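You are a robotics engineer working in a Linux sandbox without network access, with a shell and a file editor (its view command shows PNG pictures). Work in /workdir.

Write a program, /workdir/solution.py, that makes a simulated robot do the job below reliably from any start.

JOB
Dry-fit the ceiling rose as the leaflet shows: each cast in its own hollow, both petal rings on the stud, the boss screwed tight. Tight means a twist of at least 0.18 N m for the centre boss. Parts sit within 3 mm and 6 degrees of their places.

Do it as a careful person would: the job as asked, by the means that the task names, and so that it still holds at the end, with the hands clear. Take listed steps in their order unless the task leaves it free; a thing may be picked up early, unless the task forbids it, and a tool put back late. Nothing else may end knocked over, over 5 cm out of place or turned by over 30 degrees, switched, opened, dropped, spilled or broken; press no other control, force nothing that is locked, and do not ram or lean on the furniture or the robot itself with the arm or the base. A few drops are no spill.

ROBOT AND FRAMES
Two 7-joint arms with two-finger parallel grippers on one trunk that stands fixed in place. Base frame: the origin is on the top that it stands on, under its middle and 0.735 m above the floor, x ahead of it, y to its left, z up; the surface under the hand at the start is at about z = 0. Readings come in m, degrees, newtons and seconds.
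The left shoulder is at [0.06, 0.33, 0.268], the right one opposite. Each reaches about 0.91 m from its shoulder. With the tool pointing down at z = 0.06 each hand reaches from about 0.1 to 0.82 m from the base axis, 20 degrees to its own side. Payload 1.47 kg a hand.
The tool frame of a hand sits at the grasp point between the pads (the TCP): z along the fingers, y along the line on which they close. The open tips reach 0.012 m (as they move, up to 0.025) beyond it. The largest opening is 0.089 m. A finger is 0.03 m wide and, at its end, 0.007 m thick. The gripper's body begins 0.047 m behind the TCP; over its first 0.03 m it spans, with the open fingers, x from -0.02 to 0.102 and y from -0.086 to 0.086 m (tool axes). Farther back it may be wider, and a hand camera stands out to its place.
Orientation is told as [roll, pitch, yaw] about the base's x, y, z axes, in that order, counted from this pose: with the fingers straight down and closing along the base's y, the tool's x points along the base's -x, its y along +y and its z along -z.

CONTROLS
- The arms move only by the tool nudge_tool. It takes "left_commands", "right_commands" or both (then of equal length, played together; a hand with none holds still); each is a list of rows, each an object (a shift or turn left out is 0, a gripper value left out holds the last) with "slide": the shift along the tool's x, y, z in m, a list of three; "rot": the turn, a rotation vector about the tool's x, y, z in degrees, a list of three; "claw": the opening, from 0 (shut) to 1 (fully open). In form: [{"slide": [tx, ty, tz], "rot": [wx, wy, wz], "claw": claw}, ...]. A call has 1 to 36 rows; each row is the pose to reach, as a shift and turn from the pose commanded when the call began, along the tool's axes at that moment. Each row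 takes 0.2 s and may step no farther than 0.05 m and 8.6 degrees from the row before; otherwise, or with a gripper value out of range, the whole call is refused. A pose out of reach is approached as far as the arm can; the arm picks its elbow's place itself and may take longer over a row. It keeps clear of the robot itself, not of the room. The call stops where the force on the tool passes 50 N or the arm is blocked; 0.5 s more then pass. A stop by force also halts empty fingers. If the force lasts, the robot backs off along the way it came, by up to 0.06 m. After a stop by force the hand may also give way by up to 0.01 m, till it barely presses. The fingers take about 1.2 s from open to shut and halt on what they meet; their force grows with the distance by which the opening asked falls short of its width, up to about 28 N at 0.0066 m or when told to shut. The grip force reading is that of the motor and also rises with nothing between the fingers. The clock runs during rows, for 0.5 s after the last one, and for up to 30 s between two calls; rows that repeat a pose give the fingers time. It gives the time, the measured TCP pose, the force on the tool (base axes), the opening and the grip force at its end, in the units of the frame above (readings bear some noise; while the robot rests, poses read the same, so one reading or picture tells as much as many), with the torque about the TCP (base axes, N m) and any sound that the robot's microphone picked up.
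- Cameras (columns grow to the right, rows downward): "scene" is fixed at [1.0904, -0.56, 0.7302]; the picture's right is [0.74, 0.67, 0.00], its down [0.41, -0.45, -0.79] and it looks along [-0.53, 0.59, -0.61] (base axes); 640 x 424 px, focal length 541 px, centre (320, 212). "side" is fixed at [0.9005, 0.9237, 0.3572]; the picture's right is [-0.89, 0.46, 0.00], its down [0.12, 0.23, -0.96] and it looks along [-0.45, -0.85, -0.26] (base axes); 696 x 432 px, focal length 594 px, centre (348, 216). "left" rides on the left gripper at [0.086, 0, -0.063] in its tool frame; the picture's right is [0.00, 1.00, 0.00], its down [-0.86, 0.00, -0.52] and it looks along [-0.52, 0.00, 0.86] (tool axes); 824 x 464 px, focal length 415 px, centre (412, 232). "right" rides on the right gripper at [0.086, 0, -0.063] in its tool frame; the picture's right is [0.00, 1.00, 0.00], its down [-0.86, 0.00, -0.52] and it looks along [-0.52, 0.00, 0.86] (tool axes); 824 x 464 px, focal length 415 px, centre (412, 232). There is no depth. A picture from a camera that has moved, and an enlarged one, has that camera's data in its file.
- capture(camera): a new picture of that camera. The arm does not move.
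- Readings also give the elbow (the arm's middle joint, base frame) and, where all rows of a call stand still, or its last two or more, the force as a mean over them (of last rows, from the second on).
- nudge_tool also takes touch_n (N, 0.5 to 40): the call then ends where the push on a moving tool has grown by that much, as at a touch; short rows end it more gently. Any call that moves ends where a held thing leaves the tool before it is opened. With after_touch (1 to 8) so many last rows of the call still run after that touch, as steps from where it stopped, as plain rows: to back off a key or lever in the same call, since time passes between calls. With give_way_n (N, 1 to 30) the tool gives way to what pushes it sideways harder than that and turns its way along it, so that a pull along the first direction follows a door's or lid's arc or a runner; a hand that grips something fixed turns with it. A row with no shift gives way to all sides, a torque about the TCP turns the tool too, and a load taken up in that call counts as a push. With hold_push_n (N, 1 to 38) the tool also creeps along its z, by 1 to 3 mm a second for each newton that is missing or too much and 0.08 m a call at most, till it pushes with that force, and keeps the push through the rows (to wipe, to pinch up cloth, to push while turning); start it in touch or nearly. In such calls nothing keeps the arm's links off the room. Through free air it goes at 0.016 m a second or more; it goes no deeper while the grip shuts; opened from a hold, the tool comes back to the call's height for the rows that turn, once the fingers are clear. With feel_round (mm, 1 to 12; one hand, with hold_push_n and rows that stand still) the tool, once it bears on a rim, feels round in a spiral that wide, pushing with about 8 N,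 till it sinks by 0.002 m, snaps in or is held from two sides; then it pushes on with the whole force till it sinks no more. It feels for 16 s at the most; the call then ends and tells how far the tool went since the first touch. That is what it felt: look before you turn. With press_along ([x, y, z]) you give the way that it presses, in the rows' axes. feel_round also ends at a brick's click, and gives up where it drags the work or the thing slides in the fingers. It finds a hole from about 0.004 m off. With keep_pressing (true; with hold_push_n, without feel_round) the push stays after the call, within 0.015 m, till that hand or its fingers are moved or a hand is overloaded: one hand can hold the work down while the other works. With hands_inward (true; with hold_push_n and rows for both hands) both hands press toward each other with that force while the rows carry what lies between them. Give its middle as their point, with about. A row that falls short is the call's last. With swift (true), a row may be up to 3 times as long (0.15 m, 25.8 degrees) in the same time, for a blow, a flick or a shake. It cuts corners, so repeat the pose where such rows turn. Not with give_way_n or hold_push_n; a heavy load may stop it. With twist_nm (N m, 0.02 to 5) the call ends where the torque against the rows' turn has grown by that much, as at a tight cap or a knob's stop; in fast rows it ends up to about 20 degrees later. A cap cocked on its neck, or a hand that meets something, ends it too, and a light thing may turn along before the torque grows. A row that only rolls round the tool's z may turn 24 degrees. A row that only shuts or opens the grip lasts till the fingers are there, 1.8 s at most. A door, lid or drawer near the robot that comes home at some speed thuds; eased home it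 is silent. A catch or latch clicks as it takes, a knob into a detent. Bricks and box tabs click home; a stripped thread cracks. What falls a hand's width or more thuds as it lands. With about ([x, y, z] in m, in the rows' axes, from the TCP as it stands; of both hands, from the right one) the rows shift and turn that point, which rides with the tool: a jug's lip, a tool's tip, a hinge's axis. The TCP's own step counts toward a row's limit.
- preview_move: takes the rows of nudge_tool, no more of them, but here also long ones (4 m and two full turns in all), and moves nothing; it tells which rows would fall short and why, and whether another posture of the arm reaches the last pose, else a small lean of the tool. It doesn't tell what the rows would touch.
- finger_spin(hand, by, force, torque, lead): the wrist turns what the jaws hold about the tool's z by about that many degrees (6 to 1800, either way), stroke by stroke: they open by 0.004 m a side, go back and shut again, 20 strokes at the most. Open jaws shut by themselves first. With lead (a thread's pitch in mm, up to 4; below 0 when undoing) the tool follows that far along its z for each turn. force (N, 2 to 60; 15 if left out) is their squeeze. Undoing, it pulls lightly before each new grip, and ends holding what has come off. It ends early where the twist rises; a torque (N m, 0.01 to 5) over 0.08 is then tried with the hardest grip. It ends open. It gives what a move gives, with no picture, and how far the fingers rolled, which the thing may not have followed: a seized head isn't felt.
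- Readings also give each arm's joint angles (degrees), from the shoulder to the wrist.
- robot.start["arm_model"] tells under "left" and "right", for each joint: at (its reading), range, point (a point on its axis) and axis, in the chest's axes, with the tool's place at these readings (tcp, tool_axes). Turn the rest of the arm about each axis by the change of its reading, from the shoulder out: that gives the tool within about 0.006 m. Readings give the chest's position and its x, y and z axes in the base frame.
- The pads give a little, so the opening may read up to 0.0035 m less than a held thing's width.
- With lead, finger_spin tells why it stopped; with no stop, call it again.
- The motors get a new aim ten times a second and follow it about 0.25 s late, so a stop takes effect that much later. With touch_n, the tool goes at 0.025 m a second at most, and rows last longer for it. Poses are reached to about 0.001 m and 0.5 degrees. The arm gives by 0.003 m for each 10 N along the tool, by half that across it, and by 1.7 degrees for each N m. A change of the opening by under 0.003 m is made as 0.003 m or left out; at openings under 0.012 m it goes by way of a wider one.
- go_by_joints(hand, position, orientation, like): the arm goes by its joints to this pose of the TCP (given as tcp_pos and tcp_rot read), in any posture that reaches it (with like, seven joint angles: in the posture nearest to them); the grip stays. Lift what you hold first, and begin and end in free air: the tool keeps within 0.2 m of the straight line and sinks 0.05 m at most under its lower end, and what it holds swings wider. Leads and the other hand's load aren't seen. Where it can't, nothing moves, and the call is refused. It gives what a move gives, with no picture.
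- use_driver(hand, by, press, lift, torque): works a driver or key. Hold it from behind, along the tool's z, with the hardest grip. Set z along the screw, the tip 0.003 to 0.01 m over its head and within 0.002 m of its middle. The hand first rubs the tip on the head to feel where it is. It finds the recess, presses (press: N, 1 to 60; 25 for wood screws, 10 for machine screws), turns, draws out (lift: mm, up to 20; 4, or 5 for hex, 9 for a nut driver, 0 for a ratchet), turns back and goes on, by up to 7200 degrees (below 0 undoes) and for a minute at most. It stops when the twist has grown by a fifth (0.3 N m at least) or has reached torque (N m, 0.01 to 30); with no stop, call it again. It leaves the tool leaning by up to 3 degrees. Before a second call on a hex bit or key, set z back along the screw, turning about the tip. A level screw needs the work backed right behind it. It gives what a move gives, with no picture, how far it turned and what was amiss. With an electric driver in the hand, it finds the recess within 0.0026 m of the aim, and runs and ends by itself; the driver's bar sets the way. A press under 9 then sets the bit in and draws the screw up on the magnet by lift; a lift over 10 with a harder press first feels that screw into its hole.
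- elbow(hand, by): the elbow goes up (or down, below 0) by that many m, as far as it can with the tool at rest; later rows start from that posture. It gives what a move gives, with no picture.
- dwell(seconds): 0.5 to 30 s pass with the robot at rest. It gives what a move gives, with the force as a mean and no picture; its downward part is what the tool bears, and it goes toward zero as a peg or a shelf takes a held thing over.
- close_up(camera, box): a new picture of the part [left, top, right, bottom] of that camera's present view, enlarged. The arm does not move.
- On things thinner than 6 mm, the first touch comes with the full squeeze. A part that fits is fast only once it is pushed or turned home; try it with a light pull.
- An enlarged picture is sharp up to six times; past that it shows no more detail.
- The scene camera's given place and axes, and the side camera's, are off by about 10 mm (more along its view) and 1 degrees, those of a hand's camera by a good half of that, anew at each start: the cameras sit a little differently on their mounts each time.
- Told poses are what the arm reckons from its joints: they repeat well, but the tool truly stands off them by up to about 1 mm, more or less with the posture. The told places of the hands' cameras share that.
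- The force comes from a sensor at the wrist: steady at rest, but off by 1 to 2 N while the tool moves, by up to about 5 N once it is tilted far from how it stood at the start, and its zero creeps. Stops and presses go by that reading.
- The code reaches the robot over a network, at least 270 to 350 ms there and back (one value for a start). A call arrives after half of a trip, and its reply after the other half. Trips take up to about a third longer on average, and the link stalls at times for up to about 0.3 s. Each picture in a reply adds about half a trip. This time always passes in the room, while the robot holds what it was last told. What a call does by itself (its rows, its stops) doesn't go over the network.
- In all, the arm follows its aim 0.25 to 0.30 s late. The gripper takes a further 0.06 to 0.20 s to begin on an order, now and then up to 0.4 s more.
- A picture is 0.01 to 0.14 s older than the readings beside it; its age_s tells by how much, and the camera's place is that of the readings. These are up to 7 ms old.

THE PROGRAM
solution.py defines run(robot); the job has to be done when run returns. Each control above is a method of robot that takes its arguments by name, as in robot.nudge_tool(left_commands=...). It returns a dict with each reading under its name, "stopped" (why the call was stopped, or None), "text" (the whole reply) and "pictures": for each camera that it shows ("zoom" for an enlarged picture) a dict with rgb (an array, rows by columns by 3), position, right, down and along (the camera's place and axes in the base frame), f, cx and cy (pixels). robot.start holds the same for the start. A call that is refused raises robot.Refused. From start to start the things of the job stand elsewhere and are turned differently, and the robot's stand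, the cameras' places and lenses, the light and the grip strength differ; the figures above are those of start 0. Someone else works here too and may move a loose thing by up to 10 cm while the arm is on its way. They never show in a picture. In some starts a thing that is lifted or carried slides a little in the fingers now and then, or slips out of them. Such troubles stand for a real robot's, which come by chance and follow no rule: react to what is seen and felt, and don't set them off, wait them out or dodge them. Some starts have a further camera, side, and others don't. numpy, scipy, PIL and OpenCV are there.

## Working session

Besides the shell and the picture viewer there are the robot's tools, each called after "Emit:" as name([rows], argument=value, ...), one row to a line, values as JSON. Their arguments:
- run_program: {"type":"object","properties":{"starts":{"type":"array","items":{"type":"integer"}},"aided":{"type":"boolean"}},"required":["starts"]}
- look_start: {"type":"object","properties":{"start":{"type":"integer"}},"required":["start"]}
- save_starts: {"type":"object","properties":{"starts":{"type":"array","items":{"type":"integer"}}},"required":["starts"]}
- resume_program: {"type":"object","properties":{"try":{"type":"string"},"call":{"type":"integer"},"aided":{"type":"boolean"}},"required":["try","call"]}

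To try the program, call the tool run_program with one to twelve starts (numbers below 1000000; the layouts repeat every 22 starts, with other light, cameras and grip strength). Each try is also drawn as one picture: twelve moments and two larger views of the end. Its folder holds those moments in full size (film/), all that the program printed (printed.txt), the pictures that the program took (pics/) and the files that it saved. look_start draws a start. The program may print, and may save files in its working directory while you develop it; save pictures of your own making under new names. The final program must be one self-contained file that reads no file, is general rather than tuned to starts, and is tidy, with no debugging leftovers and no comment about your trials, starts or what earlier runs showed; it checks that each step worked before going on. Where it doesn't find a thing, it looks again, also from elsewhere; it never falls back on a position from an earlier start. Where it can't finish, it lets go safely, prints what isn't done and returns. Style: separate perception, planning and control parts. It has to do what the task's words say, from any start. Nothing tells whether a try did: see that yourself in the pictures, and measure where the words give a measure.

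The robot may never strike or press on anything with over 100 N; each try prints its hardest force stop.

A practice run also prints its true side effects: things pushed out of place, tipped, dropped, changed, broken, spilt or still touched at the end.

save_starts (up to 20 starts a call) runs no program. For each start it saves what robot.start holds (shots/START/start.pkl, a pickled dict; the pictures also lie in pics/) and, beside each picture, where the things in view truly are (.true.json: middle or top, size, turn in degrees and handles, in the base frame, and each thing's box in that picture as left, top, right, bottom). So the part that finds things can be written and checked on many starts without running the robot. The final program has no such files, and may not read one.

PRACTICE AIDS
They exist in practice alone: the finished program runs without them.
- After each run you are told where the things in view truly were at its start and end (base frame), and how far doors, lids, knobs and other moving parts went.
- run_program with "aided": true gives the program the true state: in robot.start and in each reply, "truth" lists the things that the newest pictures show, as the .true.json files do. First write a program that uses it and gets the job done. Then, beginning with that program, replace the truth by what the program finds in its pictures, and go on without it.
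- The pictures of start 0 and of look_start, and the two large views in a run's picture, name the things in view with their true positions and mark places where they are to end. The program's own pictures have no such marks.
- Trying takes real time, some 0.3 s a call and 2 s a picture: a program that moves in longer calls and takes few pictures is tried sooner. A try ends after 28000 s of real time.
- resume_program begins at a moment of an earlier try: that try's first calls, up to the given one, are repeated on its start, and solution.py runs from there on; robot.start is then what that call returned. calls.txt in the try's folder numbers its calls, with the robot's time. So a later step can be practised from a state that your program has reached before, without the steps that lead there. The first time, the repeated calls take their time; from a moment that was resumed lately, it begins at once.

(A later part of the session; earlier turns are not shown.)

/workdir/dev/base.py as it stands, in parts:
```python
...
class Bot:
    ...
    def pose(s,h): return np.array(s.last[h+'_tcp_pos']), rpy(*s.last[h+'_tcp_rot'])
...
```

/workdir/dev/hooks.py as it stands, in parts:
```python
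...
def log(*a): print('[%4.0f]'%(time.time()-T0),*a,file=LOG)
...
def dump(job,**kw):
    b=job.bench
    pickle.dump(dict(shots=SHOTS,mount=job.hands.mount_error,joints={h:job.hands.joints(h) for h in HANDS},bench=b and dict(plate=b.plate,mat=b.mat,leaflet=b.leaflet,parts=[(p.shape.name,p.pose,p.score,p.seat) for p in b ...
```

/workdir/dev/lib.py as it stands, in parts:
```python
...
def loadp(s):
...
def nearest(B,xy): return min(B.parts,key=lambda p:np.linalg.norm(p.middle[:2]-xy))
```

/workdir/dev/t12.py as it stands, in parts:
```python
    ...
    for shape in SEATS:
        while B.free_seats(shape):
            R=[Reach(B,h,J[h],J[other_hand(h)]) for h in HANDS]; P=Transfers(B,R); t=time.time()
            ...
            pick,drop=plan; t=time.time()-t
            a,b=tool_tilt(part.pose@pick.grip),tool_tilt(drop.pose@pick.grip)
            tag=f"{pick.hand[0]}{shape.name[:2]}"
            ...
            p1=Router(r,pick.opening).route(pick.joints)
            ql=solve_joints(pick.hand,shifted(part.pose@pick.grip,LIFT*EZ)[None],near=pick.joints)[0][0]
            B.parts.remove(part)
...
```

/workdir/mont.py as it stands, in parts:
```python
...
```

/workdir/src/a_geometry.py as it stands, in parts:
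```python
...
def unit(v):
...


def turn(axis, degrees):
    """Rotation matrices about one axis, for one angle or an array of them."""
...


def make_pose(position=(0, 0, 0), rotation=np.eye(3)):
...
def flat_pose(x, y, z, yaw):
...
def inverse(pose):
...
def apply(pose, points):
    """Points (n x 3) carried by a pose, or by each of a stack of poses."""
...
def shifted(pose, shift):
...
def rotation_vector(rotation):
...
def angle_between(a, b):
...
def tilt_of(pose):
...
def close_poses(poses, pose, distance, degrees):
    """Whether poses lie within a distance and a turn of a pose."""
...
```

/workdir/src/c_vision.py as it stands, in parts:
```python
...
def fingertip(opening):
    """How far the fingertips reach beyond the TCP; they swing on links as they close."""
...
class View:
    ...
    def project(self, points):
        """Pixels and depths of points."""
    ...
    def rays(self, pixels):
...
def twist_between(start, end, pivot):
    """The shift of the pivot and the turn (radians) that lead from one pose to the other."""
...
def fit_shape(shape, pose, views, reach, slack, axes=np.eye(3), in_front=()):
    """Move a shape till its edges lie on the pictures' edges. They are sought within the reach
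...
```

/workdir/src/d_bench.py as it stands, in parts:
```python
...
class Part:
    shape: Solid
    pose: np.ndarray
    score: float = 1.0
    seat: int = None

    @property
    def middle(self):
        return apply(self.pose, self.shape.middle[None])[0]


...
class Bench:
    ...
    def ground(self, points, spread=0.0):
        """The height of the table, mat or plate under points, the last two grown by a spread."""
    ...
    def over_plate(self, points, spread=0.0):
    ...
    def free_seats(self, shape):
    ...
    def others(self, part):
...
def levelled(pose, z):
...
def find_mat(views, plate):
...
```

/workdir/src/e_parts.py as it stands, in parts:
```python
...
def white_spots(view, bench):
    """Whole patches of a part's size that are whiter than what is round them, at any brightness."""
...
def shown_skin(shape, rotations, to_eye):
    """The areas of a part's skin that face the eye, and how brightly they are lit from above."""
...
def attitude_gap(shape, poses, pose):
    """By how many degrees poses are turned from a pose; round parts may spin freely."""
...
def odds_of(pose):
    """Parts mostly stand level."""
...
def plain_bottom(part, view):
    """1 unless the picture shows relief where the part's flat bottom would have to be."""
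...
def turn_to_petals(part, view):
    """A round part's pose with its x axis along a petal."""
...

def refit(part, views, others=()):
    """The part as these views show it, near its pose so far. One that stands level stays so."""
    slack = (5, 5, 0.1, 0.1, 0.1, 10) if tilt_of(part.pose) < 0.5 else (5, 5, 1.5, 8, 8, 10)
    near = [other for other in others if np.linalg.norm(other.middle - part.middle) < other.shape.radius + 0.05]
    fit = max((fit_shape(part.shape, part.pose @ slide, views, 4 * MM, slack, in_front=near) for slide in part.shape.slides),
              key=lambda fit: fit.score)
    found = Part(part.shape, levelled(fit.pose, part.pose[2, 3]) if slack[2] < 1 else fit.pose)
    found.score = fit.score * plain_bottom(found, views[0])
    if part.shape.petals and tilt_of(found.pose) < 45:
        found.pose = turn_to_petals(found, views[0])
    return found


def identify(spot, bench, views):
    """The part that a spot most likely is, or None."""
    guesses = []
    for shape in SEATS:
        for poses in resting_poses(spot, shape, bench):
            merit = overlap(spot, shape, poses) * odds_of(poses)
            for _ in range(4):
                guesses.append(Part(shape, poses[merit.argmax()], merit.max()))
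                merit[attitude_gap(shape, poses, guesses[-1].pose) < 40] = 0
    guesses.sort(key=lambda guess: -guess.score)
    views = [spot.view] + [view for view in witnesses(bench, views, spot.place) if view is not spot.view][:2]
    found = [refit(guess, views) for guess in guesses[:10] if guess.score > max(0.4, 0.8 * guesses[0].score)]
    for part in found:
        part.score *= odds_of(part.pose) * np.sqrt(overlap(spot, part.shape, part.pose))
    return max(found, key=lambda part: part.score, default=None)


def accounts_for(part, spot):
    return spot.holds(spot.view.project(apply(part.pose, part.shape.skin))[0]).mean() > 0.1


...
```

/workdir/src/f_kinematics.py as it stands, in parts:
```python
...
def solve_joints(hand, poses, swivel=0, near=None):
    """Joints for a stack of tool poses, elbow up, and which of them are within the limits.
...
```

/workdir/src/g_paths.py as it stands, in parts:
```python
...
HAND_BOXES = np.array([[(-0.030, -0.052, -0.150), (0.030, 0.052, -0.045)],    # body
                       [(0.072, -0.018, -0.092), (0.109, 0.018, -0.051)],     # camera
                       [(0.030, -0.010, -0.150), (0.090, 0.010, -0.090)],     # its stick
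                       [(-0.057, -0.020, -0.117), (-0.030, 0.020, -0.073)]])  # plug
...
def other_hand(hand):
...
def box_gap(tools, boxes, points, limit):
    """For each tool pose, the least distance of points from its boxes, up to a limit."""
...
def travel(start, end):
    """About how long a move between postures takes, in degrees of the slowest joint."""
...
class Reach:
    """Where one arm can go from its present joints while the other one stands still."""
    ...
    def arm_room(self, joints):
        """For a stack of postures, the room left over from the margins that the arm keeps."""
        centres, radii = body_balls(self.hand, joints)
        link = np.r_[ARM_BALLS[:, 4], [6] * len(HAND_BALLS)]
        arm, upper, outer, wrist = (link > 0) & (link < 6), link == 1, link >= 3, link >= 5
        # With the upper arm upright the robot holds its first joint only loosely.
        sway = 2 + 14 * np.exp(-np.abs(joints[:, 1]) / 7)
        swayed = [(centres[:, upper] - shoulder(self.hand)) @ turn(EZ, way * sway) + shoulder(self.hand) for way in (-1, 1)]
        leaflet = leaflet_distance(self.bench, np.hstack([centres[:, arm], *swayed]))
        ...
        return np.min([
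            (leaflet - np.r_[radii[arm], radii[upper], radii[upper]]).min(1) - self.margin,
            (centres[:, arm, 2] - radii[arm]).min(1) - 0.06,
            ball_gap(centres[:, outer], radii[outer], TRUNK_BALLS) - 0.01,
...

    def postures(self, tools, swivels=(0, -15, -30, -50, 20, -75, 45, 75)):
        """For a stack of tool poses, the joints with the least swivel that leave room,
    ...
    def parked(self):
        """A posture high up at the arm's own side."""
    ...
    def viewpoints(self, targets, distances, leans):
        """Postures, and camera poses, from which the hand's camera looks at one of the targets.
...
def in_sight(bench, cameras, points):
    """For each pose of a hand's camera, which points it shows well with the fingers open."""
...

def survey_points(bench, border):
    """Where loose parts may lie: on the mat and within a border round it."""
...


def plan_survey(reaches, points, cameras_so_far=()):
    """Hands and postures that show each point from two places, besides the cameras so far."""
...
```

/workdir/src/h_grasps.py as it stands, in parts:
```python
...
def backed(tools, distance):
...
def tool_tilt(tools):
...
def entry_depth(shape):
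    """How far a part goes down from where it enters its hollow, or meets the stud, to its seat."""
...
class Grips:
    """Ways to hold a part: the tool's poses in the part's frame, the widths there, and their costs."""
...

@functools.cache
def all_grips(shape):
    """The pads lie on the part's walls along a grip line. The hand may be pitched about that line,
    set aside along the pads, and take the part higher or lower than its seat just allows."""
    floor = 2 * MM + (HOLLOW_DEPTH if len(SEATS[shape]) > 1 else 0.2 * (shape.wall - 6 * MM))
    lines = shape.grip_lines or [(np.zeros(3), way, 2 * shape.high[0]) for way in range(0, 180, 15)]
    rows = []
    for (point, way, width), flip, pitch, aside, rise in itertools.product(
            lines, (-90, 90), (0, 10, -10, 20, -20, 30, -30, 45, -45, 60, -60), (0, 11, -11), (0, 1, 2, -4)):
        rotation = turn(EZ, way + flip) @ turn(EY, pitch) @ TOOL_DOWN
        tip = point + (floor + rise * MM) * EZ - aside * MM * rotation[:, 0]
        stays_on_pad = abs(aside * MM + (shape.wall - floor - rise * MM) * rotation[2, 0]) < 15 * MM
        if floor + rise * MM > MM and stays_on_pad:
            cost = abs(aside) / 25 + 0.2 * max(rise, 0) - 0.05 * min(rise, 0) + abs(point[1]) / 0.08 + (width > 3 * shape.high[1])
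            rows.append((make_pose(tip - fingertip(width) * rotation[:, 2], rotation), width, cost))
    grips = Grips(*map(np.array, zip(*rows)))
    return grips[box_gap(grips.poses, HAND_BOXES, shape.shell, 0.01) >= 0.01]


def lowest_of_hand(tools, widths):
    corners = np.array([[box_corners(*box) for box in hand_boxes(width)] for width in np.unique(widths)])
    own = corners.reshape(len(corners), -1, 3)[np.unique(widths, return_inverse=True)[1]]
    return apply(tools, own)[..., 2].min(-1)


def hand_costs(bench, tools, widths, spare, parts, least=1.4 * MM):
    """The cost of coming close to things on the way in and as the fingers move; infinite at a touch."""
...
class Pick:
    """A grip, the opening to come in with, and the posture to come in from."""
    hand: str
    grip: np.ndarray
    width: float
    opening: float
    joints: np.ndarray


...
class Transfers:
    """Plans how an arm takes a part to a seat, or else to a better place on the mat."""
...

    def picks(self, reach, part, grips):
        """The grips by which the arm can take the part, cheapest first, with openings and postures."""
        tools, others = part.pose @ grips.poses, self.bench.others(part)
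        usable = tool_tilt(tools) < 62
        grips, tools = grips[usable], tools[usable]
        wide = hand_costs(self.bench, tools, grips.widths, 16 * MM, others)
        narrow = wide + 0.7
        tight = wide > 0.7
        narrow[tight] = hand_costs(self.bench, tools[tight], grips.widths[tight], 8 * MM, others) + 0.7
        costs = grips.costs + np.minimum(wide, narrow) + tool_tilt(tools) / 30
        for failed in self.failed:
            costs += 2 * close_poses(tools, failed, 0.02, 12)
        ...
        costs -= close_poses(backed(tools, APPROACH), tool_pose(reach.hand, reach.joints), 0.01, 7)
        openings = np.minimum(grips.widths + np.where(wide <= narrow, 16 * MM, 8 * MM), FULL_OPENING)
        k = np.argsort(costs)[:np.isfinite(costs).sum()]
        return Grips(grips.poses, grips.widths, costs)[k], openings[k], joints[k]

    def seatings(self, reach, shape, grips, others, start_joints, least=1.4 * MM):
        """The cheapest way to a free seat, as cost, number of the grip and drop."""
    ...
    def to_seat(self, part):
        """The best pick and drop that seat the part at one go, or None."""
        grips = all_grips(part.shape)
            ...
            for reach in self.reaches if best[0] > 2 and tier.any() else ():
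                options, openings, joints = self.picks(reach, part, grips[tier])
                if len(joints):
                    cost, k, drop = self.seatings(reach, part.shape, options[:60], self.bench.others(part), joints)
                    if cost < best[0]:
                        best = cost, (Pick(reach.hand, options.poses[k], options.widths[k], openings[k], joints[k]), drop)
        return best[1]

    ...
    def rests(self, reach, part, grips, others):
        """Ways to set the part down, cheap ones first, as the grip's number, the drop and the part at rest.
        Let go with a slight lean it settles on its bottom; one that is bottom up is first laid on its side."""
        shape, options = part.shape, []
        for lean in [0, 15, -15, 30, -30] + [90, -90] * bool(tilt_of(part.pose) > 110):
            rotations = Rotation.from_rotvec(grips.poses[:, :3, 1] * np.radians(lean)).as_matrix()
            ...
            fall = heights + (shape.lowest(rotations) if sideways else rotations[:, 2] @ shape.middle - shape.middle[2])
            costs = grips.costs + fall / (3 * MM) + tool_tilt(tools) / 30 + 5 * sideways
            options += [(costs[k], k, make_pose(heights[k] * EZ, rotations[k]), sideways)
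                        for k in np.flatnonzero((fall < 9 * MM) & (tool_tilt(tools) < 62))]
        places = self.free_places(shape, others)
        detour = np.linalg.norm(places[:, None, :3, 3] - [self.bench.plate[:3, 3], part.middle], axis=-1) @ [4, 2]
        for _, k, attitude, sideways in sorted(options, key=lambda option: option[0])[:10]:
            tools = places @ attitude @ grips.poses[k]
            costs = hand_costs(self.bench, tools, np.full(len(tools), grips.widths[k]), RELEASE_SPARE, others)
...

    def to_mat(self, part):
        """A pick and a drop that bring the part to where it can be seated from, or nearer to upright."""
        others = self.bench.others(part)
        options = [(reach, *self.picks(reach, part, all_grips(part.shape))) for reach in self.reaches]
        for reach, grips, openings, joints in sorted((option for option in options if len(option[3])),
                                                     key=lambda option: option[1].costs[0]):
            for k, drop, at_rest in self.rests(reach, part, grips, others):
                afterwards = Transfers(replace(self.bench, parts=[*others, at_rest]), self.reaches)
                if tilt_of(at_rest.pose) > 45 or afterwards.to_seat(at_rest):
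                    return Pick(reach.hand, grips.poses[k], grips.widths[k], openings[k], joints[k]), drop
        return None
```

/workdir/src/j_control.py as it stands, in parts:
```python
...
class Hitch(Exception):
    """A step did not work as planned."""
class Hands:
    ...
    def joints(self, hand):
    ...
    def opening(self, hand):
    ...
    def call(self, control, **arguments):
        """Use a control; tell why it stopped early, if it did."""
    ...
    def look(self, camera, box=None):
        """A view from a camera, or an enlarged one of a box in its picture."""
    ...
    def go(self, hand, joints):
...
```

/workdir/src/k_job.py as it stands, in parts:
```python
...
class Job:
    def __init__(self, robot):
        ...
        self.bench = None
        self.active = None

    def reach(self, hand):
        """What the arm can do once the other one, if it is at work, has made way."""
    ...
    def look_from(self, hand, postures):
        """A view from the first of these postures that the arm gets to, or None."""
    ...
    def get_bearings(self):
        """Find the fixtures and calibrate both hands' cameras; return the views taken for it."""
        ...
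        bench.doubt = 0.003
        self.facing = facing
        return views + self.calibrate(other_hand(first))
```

```bash
cd /workdir; cat > dev/t13.py <<'E'
exec(open('/workdir/dev/lib.py').read())
for s,xy in eval(sys.argv[1]):
    d=loadp(s); B=d['B']; J=dict(d['joints']); part=nearest(B,xy)
    for h in HANDS: J[h]=Reach(B,h,J[h],J[other_hand(h)]).parked()
    R=[Reach(B,h,J[h],J[other_hand(h)]) for h in HANDS]; P=Transfers(B,R); G=all_grips(part.shape)
    tools=part.pose@G.poses; u=tool_tilt(tools)<62
    hc=hand_costs(B,tools[u],G.widths[u],8*MM,B.others(part))
    print(s,part.shape.name,len(G.costs),u.sum(),'hand ok',np.isfinite(hc).sum(),'tilts',np.unique(np.round(tool_tilt(tools[u][np.isfinite(hc)]))))
    for r in R:
        ok=tools[u][np.isfinite(hc)]
        q,sol=solve_joints(r.hand,ok); q2,f=r.postures(ok)
        g,o,j=P.picks(r,part,G); print(r.hand,'ik',sol.sum(),'posture',f.sum(),'picks',len(j))
        if len(ok) and not f.any(): print(np.round(q[:4]))
        if len(j):
            print(np.round(tool_tilt(part.pose@g.poses[:12])),np.round(tool_tilt(g.poses[:12])),np.round(g.costs[:12],1))
            for k,drop,rest in P.rests(r,part,g,B.others(part)): print('  rest',k,drop.pose[:3,3],tilt_of(drop.pose)); break
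E
python3 dev/t13.py "[(0,(.301,.42)),(6,(.118,-.04)),(6,(.925,-.417))]"
```

```text
0 slim leaf 480 60 hand ok 7 tilts [26. 41. 55.]
left ik 0 posture 0 picks 0
[[ -27.  -20.    0.  180.  -13.  -18.  171.]
 [ -33.  -24.    0.  180.  153.   44. -180.]
 [ -33.  -25.    0.  180.  153.   43. -179.]
 [ -33.  -26.    0.  180.  152.   42. -179.]]
right ik 5 posture 0 picks 0
[[ 78.  81.   0.  27. -25.  63. -98.]
 [ 85.  82.   0.  32. -62.  65. 110.]
 [ 85.  82.   0.  32. -62.  64. 110.]
 [ 85.  82.   0.  33. -62.  64. 110.]]
6 slim leaf 480 60 hand ok 7 tilts [28. 43. 58.]
left ik 7 posture 0 picks 0
[[ 91.  17.   0. 130. -23.  56. -38.]
 [102.  38.   0. 109. -33.  85. 154.]
 [102.  38.   0. 109. -32.  85. 154.]
 [102.  38.   0. 109. -32.  85. 154.]]
right ik 4 posture 0 picks 0
[[  76.  -10.    0.  168. -101.   14.  -39.]
 [ 114.    3.    0.  170. -100.   56.  178.]
 [ 114.    3.    0.  170. -100.   56.  178.]
 [ 115.    3.    0.  170. -100.   56.  178.]]
6 beaded border 1516 1516 hand ok 466 tilts [ 4.  8.  9. 10. 11. 12. 13. 17. 18. 19. 20. 21. 22. 23. 27. 28. 29. 30. 31. 32. 33. 42. 43. 44. 45. 46. 47. 48. 57. 58.]
left ik 0 posture 0 picks 0
[[ 41.  20.   0.  90.   0.  70. -93.]
 [ 41.  20.   0.  90.   0.  70. -93.]
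 [ 41.  20.   0.  90.   0.  70. -93.]
 [ 41.  20.   0.  90.   0.  70. -93.]]
right ik 0 posture 0 picks 0
[[ -5.  20.   0.  90.   0.  70. 129.]
 [ -5.  20.   0.  90.   0.  70. 129.]
 [ -5.  20.   0.  90.   0.  70. 129.]
 [ -4.  20.   0.  90.   0.  70. 129.]]
```

```bash
cd /workdir; python3 - <<'E'
p='/workdir/src/h_grasps.py'; s=open(p).read()
a=s.index('@functools.cache'); b=s.index('def lowest_of_hand')
s=s[:a]+'''@functools.cache
def all_grips(shape):
    """The pads lie on the part's walls along a grip line. The hand may be pitched about that line, set
    aside along the pads, and take more or less of the wall than the part's seat just leaves free."""
    free = shape.wall - 2 * MM - (HOLLOW_DEPTH if len(SEATS[shape]) > 1 else 0.2 * (shape.wall - 6 * MM))
    lines = shape.grip_lines or [(np.zeros(3), way, 2 * shape.high[0]) for way in range(0, 180, 15)]
    pitches = [0, *np.outer([10, 20, 30, 45, 60, 75, 90, 105], [1, -1]).ravel()]
    wall = np.arange(0.25 * MM, shape.wall, 0.5 * MM) - shape.wall + free / 2
    rows = []
    for pitch, aside, more in itertools.product(pitches, np.array([0, 11, -11]) * MM, np.array([0, -1, -2, 3.5]) * MM):
        pitched = turn(EY, pitch) @ TOOL_DOWN
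        on_pad = (np.abs(aside + wall * pitched[2, 0]) < 15 * MM) & (wall * pitched[2, 2] < free / 2 + more)
        if on_pad.sum() * 0.5 * MM < 4 * MM or (abs(pitch) > 40 and more < 0):
            continue
        for (point, way, width), flip in itertools.product(lines, (-90, 90)):
            rotation = turn(EZ, way + flip) @ pitched
            place = point + (shape.wall - free / 2) * EZ + rotation @ (-aside, 0, free / 2 + more - fingertip(width))
            cost = 40 * abs(aside) + max(50 * more, -200 * more) + 12 * abs(point[1]) + (width > 3 * shape.high[1])
            rows.append((make_pose(place, rotation), width, cost))
    grips = Grips(*map(np.array, zip(*rows)))
    return grips[box_gap(grips.poses, HAND_BOXES, shape.shell, 0.01) >= 0.01]


'''+s[b:]
s=s.replace('''    """A grip, the opening to come in with, and the posture to come in from."""
    hand: str
    grip: np.ndarray
    width: float
    opening: float
    joints: np.ndarray
''','''    """A grip, the opening to come in with and the posture to come in from. With a skew the
    fingers come down askew on the part, and turn it into the grip as they close."""
    hand: str
    grip: np.ndarray
    width: float
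    opening: float
    joints: np.ndarray
    skew: float = 0

    def tool(self, part):
        return part.pose @ flat_pose(0, 0, 0, self.skew) @ self.grip
''')
s=s.replace('''    def picks(self, reach, part, grips):
        """The grips by which the arm can take the part, cheapest first, with openings and postures."""
        tools, others = part.pose @ grips.poses, self.bench.others(part)
        usable = tool_tilt(tools) < 62
        grips, tools = grips[usable], tools[usable]
        wide = hand_costs(self.bench, tools, grips.widths, 16 * MM, others)
        narrow = wide + 0.7
        tight = wide > 0.7
        narrow[tight] = hand_costs(self.bench, tools[tight], grips.widths[tight], 8 * MM, others) + 0.7
        costs = grips.costs + np.minimum(wide, narrow) + tool_tilt(tools) / 30
''','''    def picks(self, reach, part, grips, skew=0):
        """The grips by which the arm can take the part, cheapest first, and the picks for them."""
        tools, others = part.pose @ flat_pose(0, 0, 0, skew) @ grips.poses, self.bench.others(part)
        usable = (tool_tilt(tools) < 62) & (np.abs(grips.poses[:, 1, 3] * skew) < 0.6)
        grips, tools = grips[usable], tools[usable]
        spares = np.full(len(tools), (16 + abs(skew)) * MM)
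        costs = hand_costs(self.bench, tools, grips.widths, (16 + abs(skew)) * MM, others)
        tight = np.flatnonzero((costs > 0.7) & (skew == 0))
        narrow = hand_costs(self.bench, tools[tight], grips.widths[tight], 8 * MM, others) + 0.7
        spares[tight[narrow < costs[tight]]], costs[tight] = 8 * MM, np.minimum(narrow, costs[tight])
        costs += grips.costs + tool_tilt(tools) / 30
''')
s=s.replace('''        openings = np.minimum(grips.widths + np.where(wide <= narrow, 16 * MM, 8 * MM), FULL_OPENING)
        k = np.argsort(costs)[:np.isfinite(costs).sum()]
        return Grips(grips.poses, grips.widths, costs)[k], openings[k], joints[k]
''','''        openings = np.minimum(grips.widths + spares, FULL_OPENING)
        order = np.argsort(costs)[:np.isfinite(costs).sum()]
        return (replace(grips, costs=costs)[order],
                [Pick(reach.hand, grips.poses[k], grips.widths[k], openings[k], joints[k], skew) for k in order])
''')
s=s.replace('''                options, openings, joints = self.picks(reach, part, grips[tier])
                if len(joints):
                    cost, k, drop = self.seatings(reach, part.shape, options[:60], self.bench.others(part), joints)
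                    if cost < best[0]:
                        best = cost, (Pick(reach.hand, options.poses[k], options.widths[k], openings[k], joints[k]), drop)
''','''                options, picks = self.picks(reach, part, grips[tier])
                if picks:
                    starts = np.array([pick.joints for pick in picks])
                    cost, k, drop = self.seatings(reach, part.shape, options[:60], self.bench.others(part), starts)
                    if cost < best[0]:
                        best = cost, (picks[k], drop)
''')
a=s.index('    def to_mat(')
s=s[:a]+'''    def to_mat(self, part):
        """A pick and a drop that bring the part to where it can be seated from, or a step nearer to that."""
        others = self.bench.others(part)
        for skew in [0] + [20, -20, 35, -35, 50, -50] * (part.shape is BORDER):
            options = [(reach, *self.picks(reach, part, all_grips(part.shape), skew)) for reach in self.reaches]
            for reach, grips, picks in sorted(options, key=lambda option: option[1].costs.min(initial=np.inf)):
                for k, drop, at_rest in self.rests(reach, part, grips, others) if picks else ():
                    afterwards = Transfers(replace(self.bench, parts=[*others, at_rest]), self.reaches)
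                    if tilt_of(at_rest.pose) > 45 or afterwards.to_seat(at_rest):
                        return picks[k], drop
        return None
'''
s=s.replace("[90, -90] * bool(tilt_of(part.pose) > 110)","[90, -90] * bool(tilt_of(part.pose) > 60)")
s=s.replace("one that is bottom up is first laid on its side.","failing that, a fallen part is laid on its side.")
s=s.replace('''        for _, k, attitude, sideways in sorted(options, key=lambda option: option[0])[:10]:
''','''        options.sort(key=lambda option: option[0])
        for _, k, attitude, sideways in options[:8] + [option for option in options[8:] if option[3]][:4]:
''')
open(p,'w').write(s)
p='/workdir/src/g_paths.py'; s=open(p).read()
s=s.replace("(centres[:, arm, 2] - radii[arm]).min(1) - 0.06,","(centres[:, arm, 2] - radii[arm] - self.bench.ground(centres[:, arm], 0.05)).min(1) - 0.042,")
open(p,'w').write(s)
p='/workdir/src/e_parts.py'; s=open(p).read()
a=s.index('def refit('); b=s.index('def identify(')
s=s[:a]+'''def refit(part, views, others=()):
    """The part as these views show it, near its pose so far. One that stands level stays so,
    and one that seemed to lean a little may turn out to be level."""
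    shape, tilt = part.shape, tilt_of(part.pose)
    near = [other for other in others if other.pose[2, 3] > part.pose[2, 3] - 12 * MM
            and np.linalg.norm(other.middle - part.middle) < other.shape.radius + 0.05]
    levels = np.array([0, MAT_TOP, PLATE_TOP, PLATE_TOP + SEATS[shape][0, 2, 3]])
    level = levels[np.abs(levels - part.pose[2, 3]).argmin()]
    found = []
    for slide in shape.slides:
        if tilt < 12:
            fit = fit_shape(shape, levelled(part.pose @ slide, level), views, 4 * MM, (5, 5, 0.1, 0.1, 0.1, 10), in_front=near)
            found.append(Part(shape, levelled(fit.pose, level), fit.score))
        if tilt > 0.5:
            fit = fit_shape(shape, part.pose @ slide, views, 4 * MM, (5, 5, 1.5, 8, 8, 10), in_front=near)
            found.append(Part(shape, fit.pose, fit.score))
    best = max(found, key=lambda option: option.score * odds_of(option.pose) ** 2)
    best.score *= plain_bottom(best, views[0])
    if shape.petals and tilt_of(best.pose) < 45:
        best.pose = turn_to_petals(best, views[0])
    return best


'''+s[b:]
open(p,'w').write(s)
E
sed -i 's/a,b=tool_tilt(part.pose@pick.grip)/a,b=tool_tilt(pick.tool(part))/; s/shifted(part.pose@pick.grip,/shifted(pick.tool(part),/; s/            if pick.opening-pick.width<.01: tag+=.n./&\n            if pick.skew: tag+=f"skew{pick.skew}"/' dev/t12.py
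(python3 dev/t12.py 0 1 2 3 4 5 6 7 8 9 10 > view/o1.txt 2>&1 & python3 dev/t12.py 11 12 13 14 15 16 17 18 19 20 21 > view/o2.txt 2>&1; wait); cat view/o1.txt view/o2.txt
```

```text
Still running in the background as job /tmp/bash_jobs.1000/0bfa91e69a7a (pid 2955).
```

```bash
cd /workdir; cut -c1-420 view/o1.txt view/o2.txt; ps aux | grep t12 | head -3; free -m
```

```text
11 14s rbr rbr rbr rbr rsl rsl rsl(t10 10>0) NO PLAN slim leaf [(array([0.2765, 0.2411, 0.0104]), 127)] rfl rfl(t0 30>30) rfl(t0 30>30) rfl(t0 45>45 STAGE lean 0)<3s> rfl rbe rbe rbe(t22 22>0)[sw-50,0] rbe(t3 21>20) rla rsm rbo
12 10s lbr lbr lbr lbr lsl lsl lsl rsl(t83 8>60 STAGE lean 30)nE lsl rfl rfl rfl rfl rbe rbe rbe rbe lla lsm lbo
13 13s lbr lbr lbr lbr lsl lsl lsl lsl rfl rfl rfl rfl rbe rbe rbe rbe rla lsm lbo(t87 42>15 STAGE lean 30)<2s> lbo
14 11s lbr lbr lbr lbr lsl lsl lsl lsl(t8 8>0)E rfl rfl rfl rfl rbe rbe rbe rbe rla lsm lbo
15 15s lbr lbr lbr lbr lsl lsl lsl lsl rfl[sw-30,0] rfl rfl[sw-30,0] lfl rbe rbe rbe rbe rla lsm rbo(t1 1>0)
16 17s lbr lbr lbr lbr lsl lsl lsl lsl rfl(t0 20>20)[sw-50,0] rfl(t0 10>10)[sw-50,0] lfl rfl[sw-50,0] rbe rbe[sw-50,0] rbe rbe[sw-30,0] rla lsm rbo(t86 5>60 STAGE lean 30)<2s> rbo
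17 12s lbr lbr lbr lbr lsl lsl lsl(t13 13>0) lsl(t4 4>0) rfl[sw-50,0] rfl rfl[sw-30,0] rfl(t0 10>10)[sw-30,0] rbe rbe rbe rbe rla lsm lbo
18 13s lbr lbr lbr lbr lsl lsl(t0 10>10) lsl lsl rfl rfl rfl rfl(t33 4>30) rbe rbe rbe rbe(t3 3>0) rla lsm lbo
19 12s lbr lbr lbr lbr lsl rsl lsl NO PLAN slim leaf [(array([0.2872, 0.3883, 0.0111]), 125)] rfl[sw-50,0] lfl(t0 10>10)<2s> rfl[sw-50,0] rfl(t0 10>10)[sw-75,0] rbe[sw-50,0] rbe[sw-50,-15] rbe[sw-30,0] lbe(t3 3>0) rla lsm lbo
20 12s rbr rbr rbr rbr rsl rsl rsl rsl rfl(t0 20>20) rfl rfl rfl(t0 30>30)[sw-30,0] rbe rbe rbe rbe rla rsm lbo(t84 6>60 STAGE lean 30)<2s> rbo
21 13s lbr lbr lbr lbr lsl lsl lsl lsl(t7 13>10)^0.13 rfl rfl rfl(t30 30>0) rfl(t29 9>20) rbe rbe rbe rbe rla rsm rbo
agent     2984  0.0  0.0   4320  2636 ?        S    00:16   0:00 grep t12
               total        used        free      shared  buff/cache   available
Mem:            3987         497        3417          13         293        3489
Swap:              0           0           0
```

```bash
cd /workdir; pkill -f t12.py; sed -i 's/        while B.free_seats(shape):/        for _ in range(8):\n            if not B.free_seats(shape): break/' dev/t12.py; timeout 200 python3 dev/t12.py 0; sed -i 's/print(.  rest.,k,drop.pose\[:3,3\],tilt_of(drop.pose)); break/print("  rest",k,drop.pose[:3,3],tilt_of(drop.pose)); break/; s/g,o,j=P.picks/g,j=P.picks/' dev/t13.py;  timeout 200 python3 dev/t13.py "[(0,(.301,.42)),(11,(.2765,.241)),(19,(.287,.388))]"
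```

```text
0 12s lbr lbr lbr lbr lsl lsl lsl lsl(t85 7>0 STAGE lean 90)E lsl(t90 0>0 STAGE lean 90)E lsl(t90 0>0 STAGE lean 90)E lsl(t90 0>0 STAGE lean 90)E lsl(t90 0>0 STAGE lean 90)E rfl<2s> rfl rfl rfl(t31 4>30) rbe rbe lbe rbe lla lsm lbo
0 slim leaf 576 84 hand ok 8 tilts [ 7. 20. 26. 55.]
left ik 2 posture 2 picks 2
[20.  7.] [105.  90.] [2.2 2.5]
  rest 1 [0.4039 0.4544 0.02  ] 89.99999999999999
right ik 2 posture 0 picks 0
[[  85.   82.    0.   32.  -62.   65.  110.]
 [  85.   82.    0.   32.  -62.   65.  110.]
 [  78.   86.    0.   27.  -24.   66. -100.]
 [  78.   86.    0.   27.  -24.   66.   80.]]
11 slim leaf 576 36 hand ok 6 tilts [22. 37. 52.]
left ik 0 posture 0 picks 0
[[ 170. -240.    0.  180.   28.  -85.  156.]
 [ 173. -239.    0.  180.   26.  -85.  157.]
 [   7. -343.    0.  180.  -13.  292.  172.]
 [   7. -343.    0.  180.  -13.  292.   -8.]]
right ik 6 posture 0 picks 0
[[ 86.  60.   0.  67. -47.  83. 130.]
 [ 86.  60.   0.  67. -47.  82. 130.]
 [ 81.  51.   0.  77. -37.  70. -56.]
 [ 81.  51.   0.  77. -37.  70. 124.]]
19 slim leaf 576 36 hand ok 5 tilts [20. 35. 50.]
left ik 0 posture 0 picks 0
[[ 135. -228.    0.  180.   29.  -95.  151.]
 [ -60. -394.    0.  180.  -69.  329. -166.]
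 [ -60. -394.    0.  180.  -69.  329.   14.]
 [ -14. -315.    0.  180.   -0.  266.  169.]]
right ik 5 posture 0 picks 0
[[ 85.  70.   0.  50. -58.  63. 114.]
 [ 81.  67.   0.  51. -41.  57. -79.]
 [ 81.  67.   0.  51. -41.  57. 101.]
 [ 77.  69.   0.  44. -21.  59. -96.]]
```

```bash
cd /workdir; python3 - <<'E'
p='/workdir/src/h_grasps.py'; s=open(p).read()
s=s.replace("[10, 20, 30, 45, 60, 75, 90, 105], [1, -1]).ravel()]","[10, 20, *range(30, 180, 15)], [1, -1]).ravel()]")
s=s.replace("costs = grips.costs + fall / (3 * MM) + tool_tilt(tools) / 30 + 5 * sideways","costs = grips.costs + fall / (3 * MM) + tool_tilt(tools) / 30 + 20 * sideways")
s=s.replace("(fall < 9 * MM)","(fall < 12 * MM)")
open(p,'w').write(s)
E
(timeout 500 python3 dev/t12.py 0 1 2 3 4 5 6 > view/o1.txt 2>&1 & timeout 500 python3 dev/t12.py 7 8 9 10 11 19 > view/o2.txt 2>&1; wait); cut -c1-420 view/o1.txt view/o2.txt
```

```text
0 12s lbr lbr lbr lbr lsl lsl lsl lsl(t85 7>0 STAGE lean 90)E lsl(t90 15>45 STAGE lean 30)E lsl rfl<2s> rfl rfl rfl(t31 4>30) rbe rbe lbe rbe lla lsm lbo
1 10s lbr lbr lbr lbr lsl lsl lsl lsl(t29 26>10) rfl[sw-50,0] rfl[sw-30,0] rfl[sw-50,0] rfl[sw-50,0] rbe rbe rbe lbe rla lsm lbo
2 17s lbr lbr lbr rbr lsl lsl lsl lsl[sw-30,0] rfl rfl rfl lfl rbe rbe rbe rbe rla rsm lbo(t84 9>45 STAGE lean 30)[sw-30,0]<2s> lbo
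3 16s lbr lbr lbr lbr lsl lsl lsl lsl(t12 12>0) rfl rfl rfl rfl(t26 26>0) rbe rbe rbe rbe rla<3s> lsm<2s> lbo
4 20s lbr lbr rbr lbr lsl lslE lsl rsl(t0 30>30)[sw0,-30] rfl[sw-75,0] rfl(t0 10>10)[sw-50,0]<2s> rfl[sw-30,-15] rfl[sw-50,-15] rbe[sw-50,0] rbe[sw-50,0] rbe[sw-50,0]^0.15 rbe[sw-50,-15] rla rsm<2s> lbo
5 21s lbr lbr lbr lbr lsl lsl lsl lsl rfl[sw-50,0] lfl<2s> rfl(t34 24>10)[sw-75,0] rfl(t3 3>0)[sw-50,0]^0.16 lbe rbe[sw-30,0] rbe rbe(t5 5>0)[sw-30,0] rla<2s> lsm lbo
6 24s rbr rbr rbr rbr rsl rsl rsl lsl(t88 48>45 STAGE lean 90)E rsl(t90 30>30 STAGE lean 30)E rsl rfl<2s> rfl<2s> rfl(t0 20>20) rfl(t4 47>45 STAGE lean 0)[sw-50,0]<4s> rfl rbe rbe(t0 10>10) rbe NO PLAN beaded border [(array([ 0.9256, -0.4178,  0.0167]), 4)] rla rsm<2s> lbo
7 12s lbr lbr lbr lbr lsl lsl lsl lsl[sw-30,0] lfl<2s> rfl rfl lfl(t23 3>20) rbe rbe rbe rbe rla rsm lbo
8 12s lbr lbr lbr lbr lsl lsl lsl(t15 15>0)[sw-30,0] rsl(t89 4>60 STAGE lean 30)E lsl rfl rfl rfl rfl rbe lbe rbe rbe lla lsm lbo
9 17s lbr lbr lbr rbr lsl lsl lsl rsl rfl[sw-50,0] rfl[sw-30,0] rfl(t0 30>30)[sw-50,0] rfl(t29 1>30)[sw-50,0] rbe[sw-30,0] rbe rbe[sw-30,0] rbe(t16 27>20)[sw-75,0]^0.13 rla rsm lbo
10 15s lbr lbr lbr lbr lsl lsl lsl(t15 15>0) lsl(t15 15>0) rfl<2s> rfl(t29 29>0) rfl rfl(t23 23>0) rbe rbe lbe(t2 2>0) rbe rla<2s> lsm<2s> lbo
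11 23s rbr rbr rbr rbr rsl rsl rsl(t10 10>0) rsl(t127 7>30 STAGE lean 90)E lsl(t90 45>15 STAGE lean 30)E rsl rfl<2s> rfl(t0 30>30) rfl(t0 30>30) rfl(t0 45>45 STAGE lean 0)<4s> rfl rbe rbe rbe(t22 22>0)[sw-50,0] rbe(t3 21>20) rla<2s> rsm<2s> rbo
19 21s lbr lbr lbr lbr lsl rsl lsl lsl(t125 11>45 STAGE lean 90)E lsl(t90 45>30 STAGE lean 15)E lsl rfl[sw-50,0] lfl(t0 10>10)<4s> rfl[sw-50,0] rfl(t0 10>10)[sw-75,-15] rbe[sw-50,0] rbe[sw-50,-15] rbe[sw-30,0] lbe(t3 3>0) rla<2s> lsm<2s> lbo
```

```bash
cd /workdir; python3 - <<'E'
p='/workdir/src/e_parts.py'; s=open(p).read()
a=s.index('def accounts_for(')
s=s[:a]+'''def share_explained(spot, part):
    """The share of a spot that a part covers."""
    areas, _ = shown_skin(part.shape, part.pose[:3, :3], -spot.view.rays(spot.pixel))
    pixels, depth = spot.view.project(apply(part.pose, part.shape.skin))
    return np.sum(spot.holds(pixels) * areas * (spot.view.f / depth) ** 2) / spot.area


def seat_of(part, plate, tolerance):
    """The seat that a part is in, or None."""
    seats = plate @ SEATS[part.shape]
    misses = np.linalg.norm(seats[:, :3, 3] - part.pose[:3, 3], axis=1)
    k = int(misses.argmin())
    return k if misses[k] < tolerance and attitude_gap(part.shape, seats[k], part.pose) < 4 else None


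def notice_parts(bench, views):
    """Add to the bench the parts that the views show and that it lacks, or has elsewhere."""
    spots = [spot for view in views for spot in white_spots(view, bench)]
    spots.sort(key=lambda spot: np.linalg.norm(spot.view.eye - spot.place) / unit(spot.view.eye - spot.place)[2] ** 2)
    for spot in spots:
        shares = {part: share_explained(spot, part) for part in bench.parts
                  if np.linalg.norm(part.middle - spot.place) < part.shape.radius + 0.1}
        rivals = [part for part, share in shares.items() if share > 0.15]
        explained = sum(shares.values()) > 0.7
        doubtful = any(part.score < 0.65 and part.sighting in views for part in rivals)
        if any(part.seat is not None for part in rivals) or (explained and not doubtful):
            continue
        best = identify(spot, bench, views)
        if best and best.score > max([0.4] + [part.score if explained else 0.6 for part in rivals]):
            bench.parts = [part for part in bench.parts if part not in rivals] + [best]
            seat = seat_of(best, bench.plate, 3 * MM)
            best.seat = seat if seat in bench.free_seats(best.shape) else None


def sight_plate(bench, view, in_front):
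    """The plate as a close view shows it, so that the camera's small errors drop out."""
    fit = fit_shape(PLATE, bench.plate, [view], 3 * MM, (3, 3, 1.5, 0.3, 0.3, 1), in_front=in_front)
    return fit.pose if fit.score > 0.4 and fit.count > 25 else None


def sight_held(held, view, steady):
    """A part's pose in the fingers. It may have slid along the pads and turned on them,
    unless its height is known to be steady."""
    give = (3, 0.5, 0.15, 0.7, 0.7, 3) if steady else (4, 0.5, 4, 1, 8, 3)
    fit = fit_shape(held.shape, view.tool @ held.pose, [view], 4 * MM, give, view.tool[:3, :3])
    return Part(held.shape, inverse(view.tool) @ fit.pose, fit.score)
'''
s=s.replace("    best.score *= plain_bottom(best, views[0])\n","    best.score *= plain_bottom(best, views[0])\n    best.sighting = views[0]\n")
open(p,'w').write(s)
p='/workdir/src/d_bench.py'; s=open(p).read()
s=s.replace("    seat: int = None\n","    seat: int = None\n    sighting: View = None\n")
open(p,'w').write(s)
p='/workdir/src/g_paths.py'; s=open(p).read()
s=s.replace('''def survey_points(''','''def spot_views(reach, place, earlier):
    """Postures that show a place from near, first those that add most to the earlier views."""
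    joints, cameras = reach.viewpoints([place], [0.26, 0.33], [-20, 0, 15, 31])
    to_eye = cameras[:, :3, 3] - place
    merit = -0.1 * travel(reach.joints, joints) - 0.2 * np.abs(joints[:, 2]) - 100 * np.linalg.norm(to_eye, axis=1)
    for view in earlier:
        merit += angle_between(to_eye, view.eye - place).clip(0, 40)
    order = np.argsort(-merit)
    return joints[order[in_sight(reach.bench, cameras[order], place[None])[:, 0]]]


def survey_points(''')
open(p,'w').write(s)
p='/workdir/src/j_control.py'; s=open(p).read()
s+='''
    def nudge(self, hand, rows, **options):
        return self.call("nudge_tool", **{f"{hand}_commands": rows}, **options)

    def move(self, hand, goals, step=0.02, **options):
        """Go straight from pose to pose, in rows no longer than a step."""
        rows, last = [], np.zeros(6)
        for goal in goals:
            relative = inverse(self.tool(hand)) @ goal
            target = np.r_[relative[:3, 3], np.degrees(rotation_vector(relative[:3, :3]))]
            count = int(np.max(np.linalg.norm((target - last).reshape(2, 3), axis=1) / (step, 6))) + 1
            rows += [{"slide": row[:3].tolist(), "rot": row[3:].tolist()} for row in np.linspace(last, target, count + 1)[1:]]
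            last = target
        return self.nudge(hand, rows, **options)

    def move_exactly(self, hand, goal):
        """Go to a pose, and make up for what the arm falls short."""
        for _ in range(3):
            stop = self.move(hand, [goal])
            if stop or close_poses(self.tool(hand), goal, 0.3 * MM, 0.25):
                return stop

    def set_opening(self, hand, opening):
        for _ in range(3):
            if abs(self.opening(hand) - opening) > 3 * MM:
                self.nudge(hand, [{"claw": min(opening / FULL_OPENING, 1)}])

    def shut(self, hand):
        self.nudge(hand, [{"claw": 0}] * 2)

    def holds(self, hand, width):
        return -6 * MM < self.opening(hand) - width < 3 * MM
'''
open(p,'w').write(s)
p='/workdir/src/k_job.py'; s=open(p).read()
s=s.replace("        self.facing = facing\n","").replace("        self.active = None\n","        self.active = None\n        self.failed_grips = []\n",1)
s+='''
    def survey(self, border, views=()):
        """Look over the mat and a border round it, and list the loose parts anew."""
        bench, views = self.bench, list(views)
        reaches = [self.reach(self.active), self.reach(other_hand(self.active))]
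        for hand, joints in plan_survey(reaches, survey_points(bench, border), [view.pose for view in views]):
            views += filter(None, [self.look_from(hand, [joints])])
        bench.mat = find_mat(views, bench.plate)
        bench.parts = [part for part in bench.parts if part.seat is not None]
        notice_parts(bench, views)

    def look_round(self, place):
        """Look at a place from two sides, and list the loose parts there anew."""
        views = []
        for hand in (self.active, other_hand(self.active)):
            while len(views) < 2 and (view := self.look_from(hand, spot_views(self.reach(hand), place, views))):
                views.append(view)
        self.bench.parts = [part for part in self.bench.parts
                            if part.seat is not None or np.linalg.norm(part.middle - place) > 0.03]
        notice_parts(self.bench, views)

    def choose(self, shape, view):
        """A part of this kind, and how to pick it and where to take it; first of all one in the view."""
        bench = self.bench
        parts = sorted(bench.loose(shape), key=lambda part: (
            part.sighting is not view, not bench.over_plate(part.middle), -part.score * odds_of(part.pose) ** 3))
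        parts = parts[:len(bench.free_seats(shape))]
        transfers = Transfers(bench, [self.reach(hand) for hand in HANDS], self.failed_grips)
        for planner, part in itertools.product((transfers.to_seat, transfers.to_mat), parts):
            if plan := planner(part):
                return part, *plan
        raise Hitch(f"no way to take a {shape.name}")

    def line_up(self, shape):
        """Bring a hand over a part, till the plan from a close look at it begins where the hand is."""
        hands, bench, view = self.hands, self.bench, None
        for _ in range(8):
            if not bench.loose(shape):
                self.survey(0.06)
            part, pick, drop = self.choose(shape, view)
            log('PLAN', shape.name, part.middle, 'tilt %.0f sc %.2f' % (tilt_of(part.pose), part.score), pick.hand, 'tilts %.0f %.0f' % (tool_tilt(pick.tool(part)), tool_tilt(drop.pose @ pick.grip)), 'seat', drop.seat, 'open %.3f' % pick.opening)
            hands.set_opening(pick.hand, pick.opening)
            if part.sighting is view and close_poses(backed(pick.tool(part), APPROACH), hands.tool(pick.hand), 0.012, 9):
                return part, pick, drop
            self.go(pick.hand, pick.joints)
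            view = hands.look(pick.hand)
            seen = refit(part, [view], bench.others(part))
            log('SEEN', seen.middle - part.middle, 'tilt %.1f sc %.2f' % (tilt_of(seen.pose), seen.score)); mark(view, seen)
            bench.parts = bench.others(part) + [seen] * bool(seen.score > 0.5)
            notice_parts(bench, [view])
            if not any(other.sighting is view for other in bench.loose(shape)):
                self.look_round(part.middle)
        raise Hitch(f"the {shape.name} is not where it is looked for")

    def pick_up(self, part, pick):
        """Take the part and raise it; return it with its pose in the tool's frame."""
        hands, hand, tool = self.hands, pick.hand, pick.tool(part)
        self.failed_grips.append(tool)
        start = backed(tool, APPROACH)
        stop = hands.move(hand, [start, tool], touch_n=5)
        seen = None if stop else refit(part, [hands.look(hand)])
        if seen: log('BETWEEN', seen.middle - part.middle, 'tilt %.1f sc %.2f' % (tilt_of(seen.pose), seen.score), 'arrival', hands.tool(hand)[:3, 3] - tool[:3, 3]); mark(seen.sighting, seen)
        if stop or seen.score < 0.45 or np.linalg.norm(seen.middle - part.middle) > 3.5 * MM:
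            hands.move(hand, [start])
            raise Hitch(f"the {part.shape.name} was not between the fingers")
        hands.shut(hand)
        if not hands.holds(hand, pick.width):
            hands.set_opening(hand, pick.opening)
            hands.move(hand, [start])
            raise Hitch(f"the fingers missed the {part.shape.name}")
        self.bench.parts.remove(part)
        self.failed_grips.pop()
        held = Part(part.shape, inverse(shifted(pick.grip, (hands.tool(hand)[2, 3] - tool[2, 3]) * part.pose[2, :3])))
        hands.move(hand, [shifted(hands.tool(hand), LIFT * EZ)])
        return held

    def let_go(self, hand, width):
        self.hands.set_opening(hand, width + RELEASE_SPARE)
        self.hands.move(hand, [backed(self.hands.tool(hand), APPROACH)])

    def put_on_mat(self, pick, held, drop):
        hands, hand = self.hands, pick.hand
        goal = drop.pose @ pick.grip
        hands.move(hand, [shifted(goal, 6 * MM * EZ)], touch_n=4) or hands.move(hand, [goal], MM, touch_n=4)
        self.let_go(hand, pick.width)
        self.look_round(apply(drop.pose, held.shape.middle[None])[0])

    def put_in_seat(self, pick, held, drop):
        hands, hand, bench, shape = self.hands, pick.hand, self.bench, held.shape
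        entry = entry_depth(shape)
        for attempt in range(4):
            view = hands.look(hand)
            plate = sight_plate(bench, view, [Part(shape, view.tool @ held.pose), *bench.parts])
            loose, steady = sight_held(held, view, False), sight_held(held, view, True)
            log('HOVER plate', None if plate is None else tw(bench.plate, plate), 'loose', tw(held.pose, loose.pose), '%.2f' % loose.score, 'steady', tw(held.pose, steady.pose), '%.2f' % steady.score)
            held = steady if steady.score > loose.score - 0.1 or attempt else loose
            mark(view, Part(shape, view.tool @ held.pose), plate)
            if plate is None or held.score < 0.4:
                raise Hitch("lost sight")
            seat = plate @ inverse(bench.plate) @ drop.pose
            goal = seat @ inverse(held.pose)
            if attempt:
                hands.move(hand, [shifted(hands.tool(hand), 2.5 * MM * EZ)])
            hands.move_exactly(hand, shifted(goal, (entry + 2.5 * MM) * EZ))
            stop = hands.move(hand, [shifted(hands.tool(hand), -(entry + 5.5 * MM) * EZ)], max(MM, entry / 25), touch_n=4)
            short = hands.tool(hand)[2, 3] - goal[2, 3]
            log('DOWN short %.1f' % (short * 1000), 'lateral', (hands.tool(hand)[:2, 3] - goal[:2, 3]) * 1000)
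            if short < 2.7 * MM or shape is BOSS:
                break
            held.pose = inverse(hands.tool(hand)) @ shifted(hands.tool(hand) @ held.pose, (entry - short) * EZ)
        if shape is BOSS:
            return
        self.let_go(hand, pick.width)
        part, view = Part(shape, drop.pose, seat=drop.seat), hands.look(hand)
        seen = refit(part, [view], bench.parts)
        plate = sight_plate(bench, view, [part, *bench.parts])
        log('AFTER', tw(plate @ inverse(bench.plate) @ drop.pose, seen.pose) if plate is not None else None, '%.2f' % seen.score); mark(view, seen, plate)
        if plate is not None and seen.score > 0.5 and seat_of(seen, plate, 2 * MM) == drop.seat:
            bench.parts.append(part)
        else:
            self.look_round(part.middle)

    def transfer(self, shape):
        part, pick, drop = self.line_up(shape)
        held = self.pick_up(part, pick)
        self.go(pick.hand, drop.joints, held)
        if drop.seat is None:
            self.put_on_mat(pick, held, drop)
        else:
            self.put_in_seat(pick, held, drop)
'''
open(p,'w').write(s)
E
cat >> dev/hooks.py <<'E'
MARKS=[]
def mark(view,part,plate=None): MARKS.append((view.id,part.shape.name,part.pose,plate))
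def tw(a,b): return np.round(twist_between(a,b,a[:3,3])*[1e3,1e3,1e3,57.3,57.3,57.3],1)
E
sed -i 's/pickle.dump(dict(shots=SHOTS,/pickle.dump(dict(shots=SHOTS,marks=MARKS,/' dev/hooks.py
cat > solution.py <<'E'
import glob
for _f in sorted(glob.glob('/workdir/src/[a-z]_*.py')): exec(compile(open(_f).read(),_f,'exec'))
exec(open('/workdir/dev/hooks.py').read())
def run(robot):
    job=Job(robot)
    try:
        job.survey(0.06,job.get_bearings())
        for shape in SEATS:
            for _ in range(7 if shape is not BOSS else 1):
                if job.bench.free_seats(shape): job.transfer(shape)
    finally: dump(job)
E
```

```text
(no output)
```

Emit:
run_program(starts=[14])

```text
start 14: the program crashed; ended at 221 s after 120 calls; force stops 0; side effects: rose broad2 is still touched; picture: runs/013_start14/film.png
truly, at the start (base frame, m): broad leaf cast middle [0.6, 0.165, 0.019], turned -177.0 degrees; slim leaf cast middle [0.6, 0.302, 0.019], turned 177.0 degrees; flower cast middle [0.642, -0.493, 0.019], turned 105.0 degrees; beaded border cast middle [0.615, -0.334, 0.019], turned -178.0 degrees; broad leaf cast middle [0.6, 0.24, 0.019], turned 176.0 degrees; slim leaf cast middle [0.679, 0.235, 0.019], turned -78.0 degrees; flower cast middle [0.416, -0.457, 0.019], turned 138.0 degrees; beaded border cast middle [0.547, -0.335, 0.019], turned 179.0 degrees; broad leaf cast middle [0.49, 0.165, 0.019], turned 178.0 degrees; slim leaf cast middle [0.5, 0.302, 0.019], turned -176.0 degrees; flower cast middle [0.575, -0.457, 0.019], turned -171.0 degrees; beaded border cast middle [0.479, -0.335, 0.019], turned -179.0 degrees; broad leaf cast middle [0.49, 0.24, 0.019], turned -175.0 degrees; slim leaf cast middle [0.311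, 0.397, 0.011], turned -149.0 degrees; flower cast middle [0.347, -0.485, 0.019], turned 114.0 degrees; beaded border cast middle [0.339, -0.349, 0.019], turned 93.0 degrees
truly, at the end (base frame, m): broad leaf cast middle [0.491, -0.137, 0.031], turned -91.0 degrees; slim leaf cast middle [0.6, 0.302, 0.019], turned 177.0 degrees; flower cast middle [0.642, -0.493, 0.019], turned 105.0 degrees; beaded border cast middle [0.615, -0.334, 0.019], turned -178.0 degrees; broad leaf cast middle [0.413, -0.06, 0.031], turned -180.0 degrees; slim leaf cast middle [0.679, 0.235, 0.019], turned -78.0 degrees; flower cast middle [0.416, -0.457, 0.019], turned 138.0 degrees; beaded border cast middle [0.547, -0.335, 0.019], turned 179.0 degrees; broad leaf cast middle [0.567, -0.059, 0.066], turned 0.0 degrees; slim leaf cast middle [0.5, 0.302, 0.019], turned -176.0 degrees; flower cast middle [0.575, -0.457, 0.019], turned -171.0 degrees; beaded border cast middle [0.479, -0.335, 0.019], turned -179.0 degrees; broad leaf cast middle [0.49, 0.016, 0.031], turned 90.0 degrees; slim leaf cast middle [0.311, 0.397, 0.011], turned -149.0 degrees; flower cast middle [0.347, -0.485, 0.019], turned 114.0 degrees; beaded border cast middle [0.339, -0.349, 0.019], turned 93.0 degrees
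Traceback (most recent call last):
  File "solution.py", line 10, in run
    if job.bench.free_seats(shape): job.transfer(shape)
                                    ~~~~~~~~~~~~^^^^^^^
  File "/workdir/src/k_job.py", line 215, in transfer
    self.put_in_seat(pick, held, drop)
    ~~~~~~~~~~~~~~~~^^^^^^^^^^^^^^^^^^
  File "/workdir/src/k_job.py", line 184, in put_in_seat
    raise Hitch("lost sight")
<run_path>.Hitch: lost sight
```

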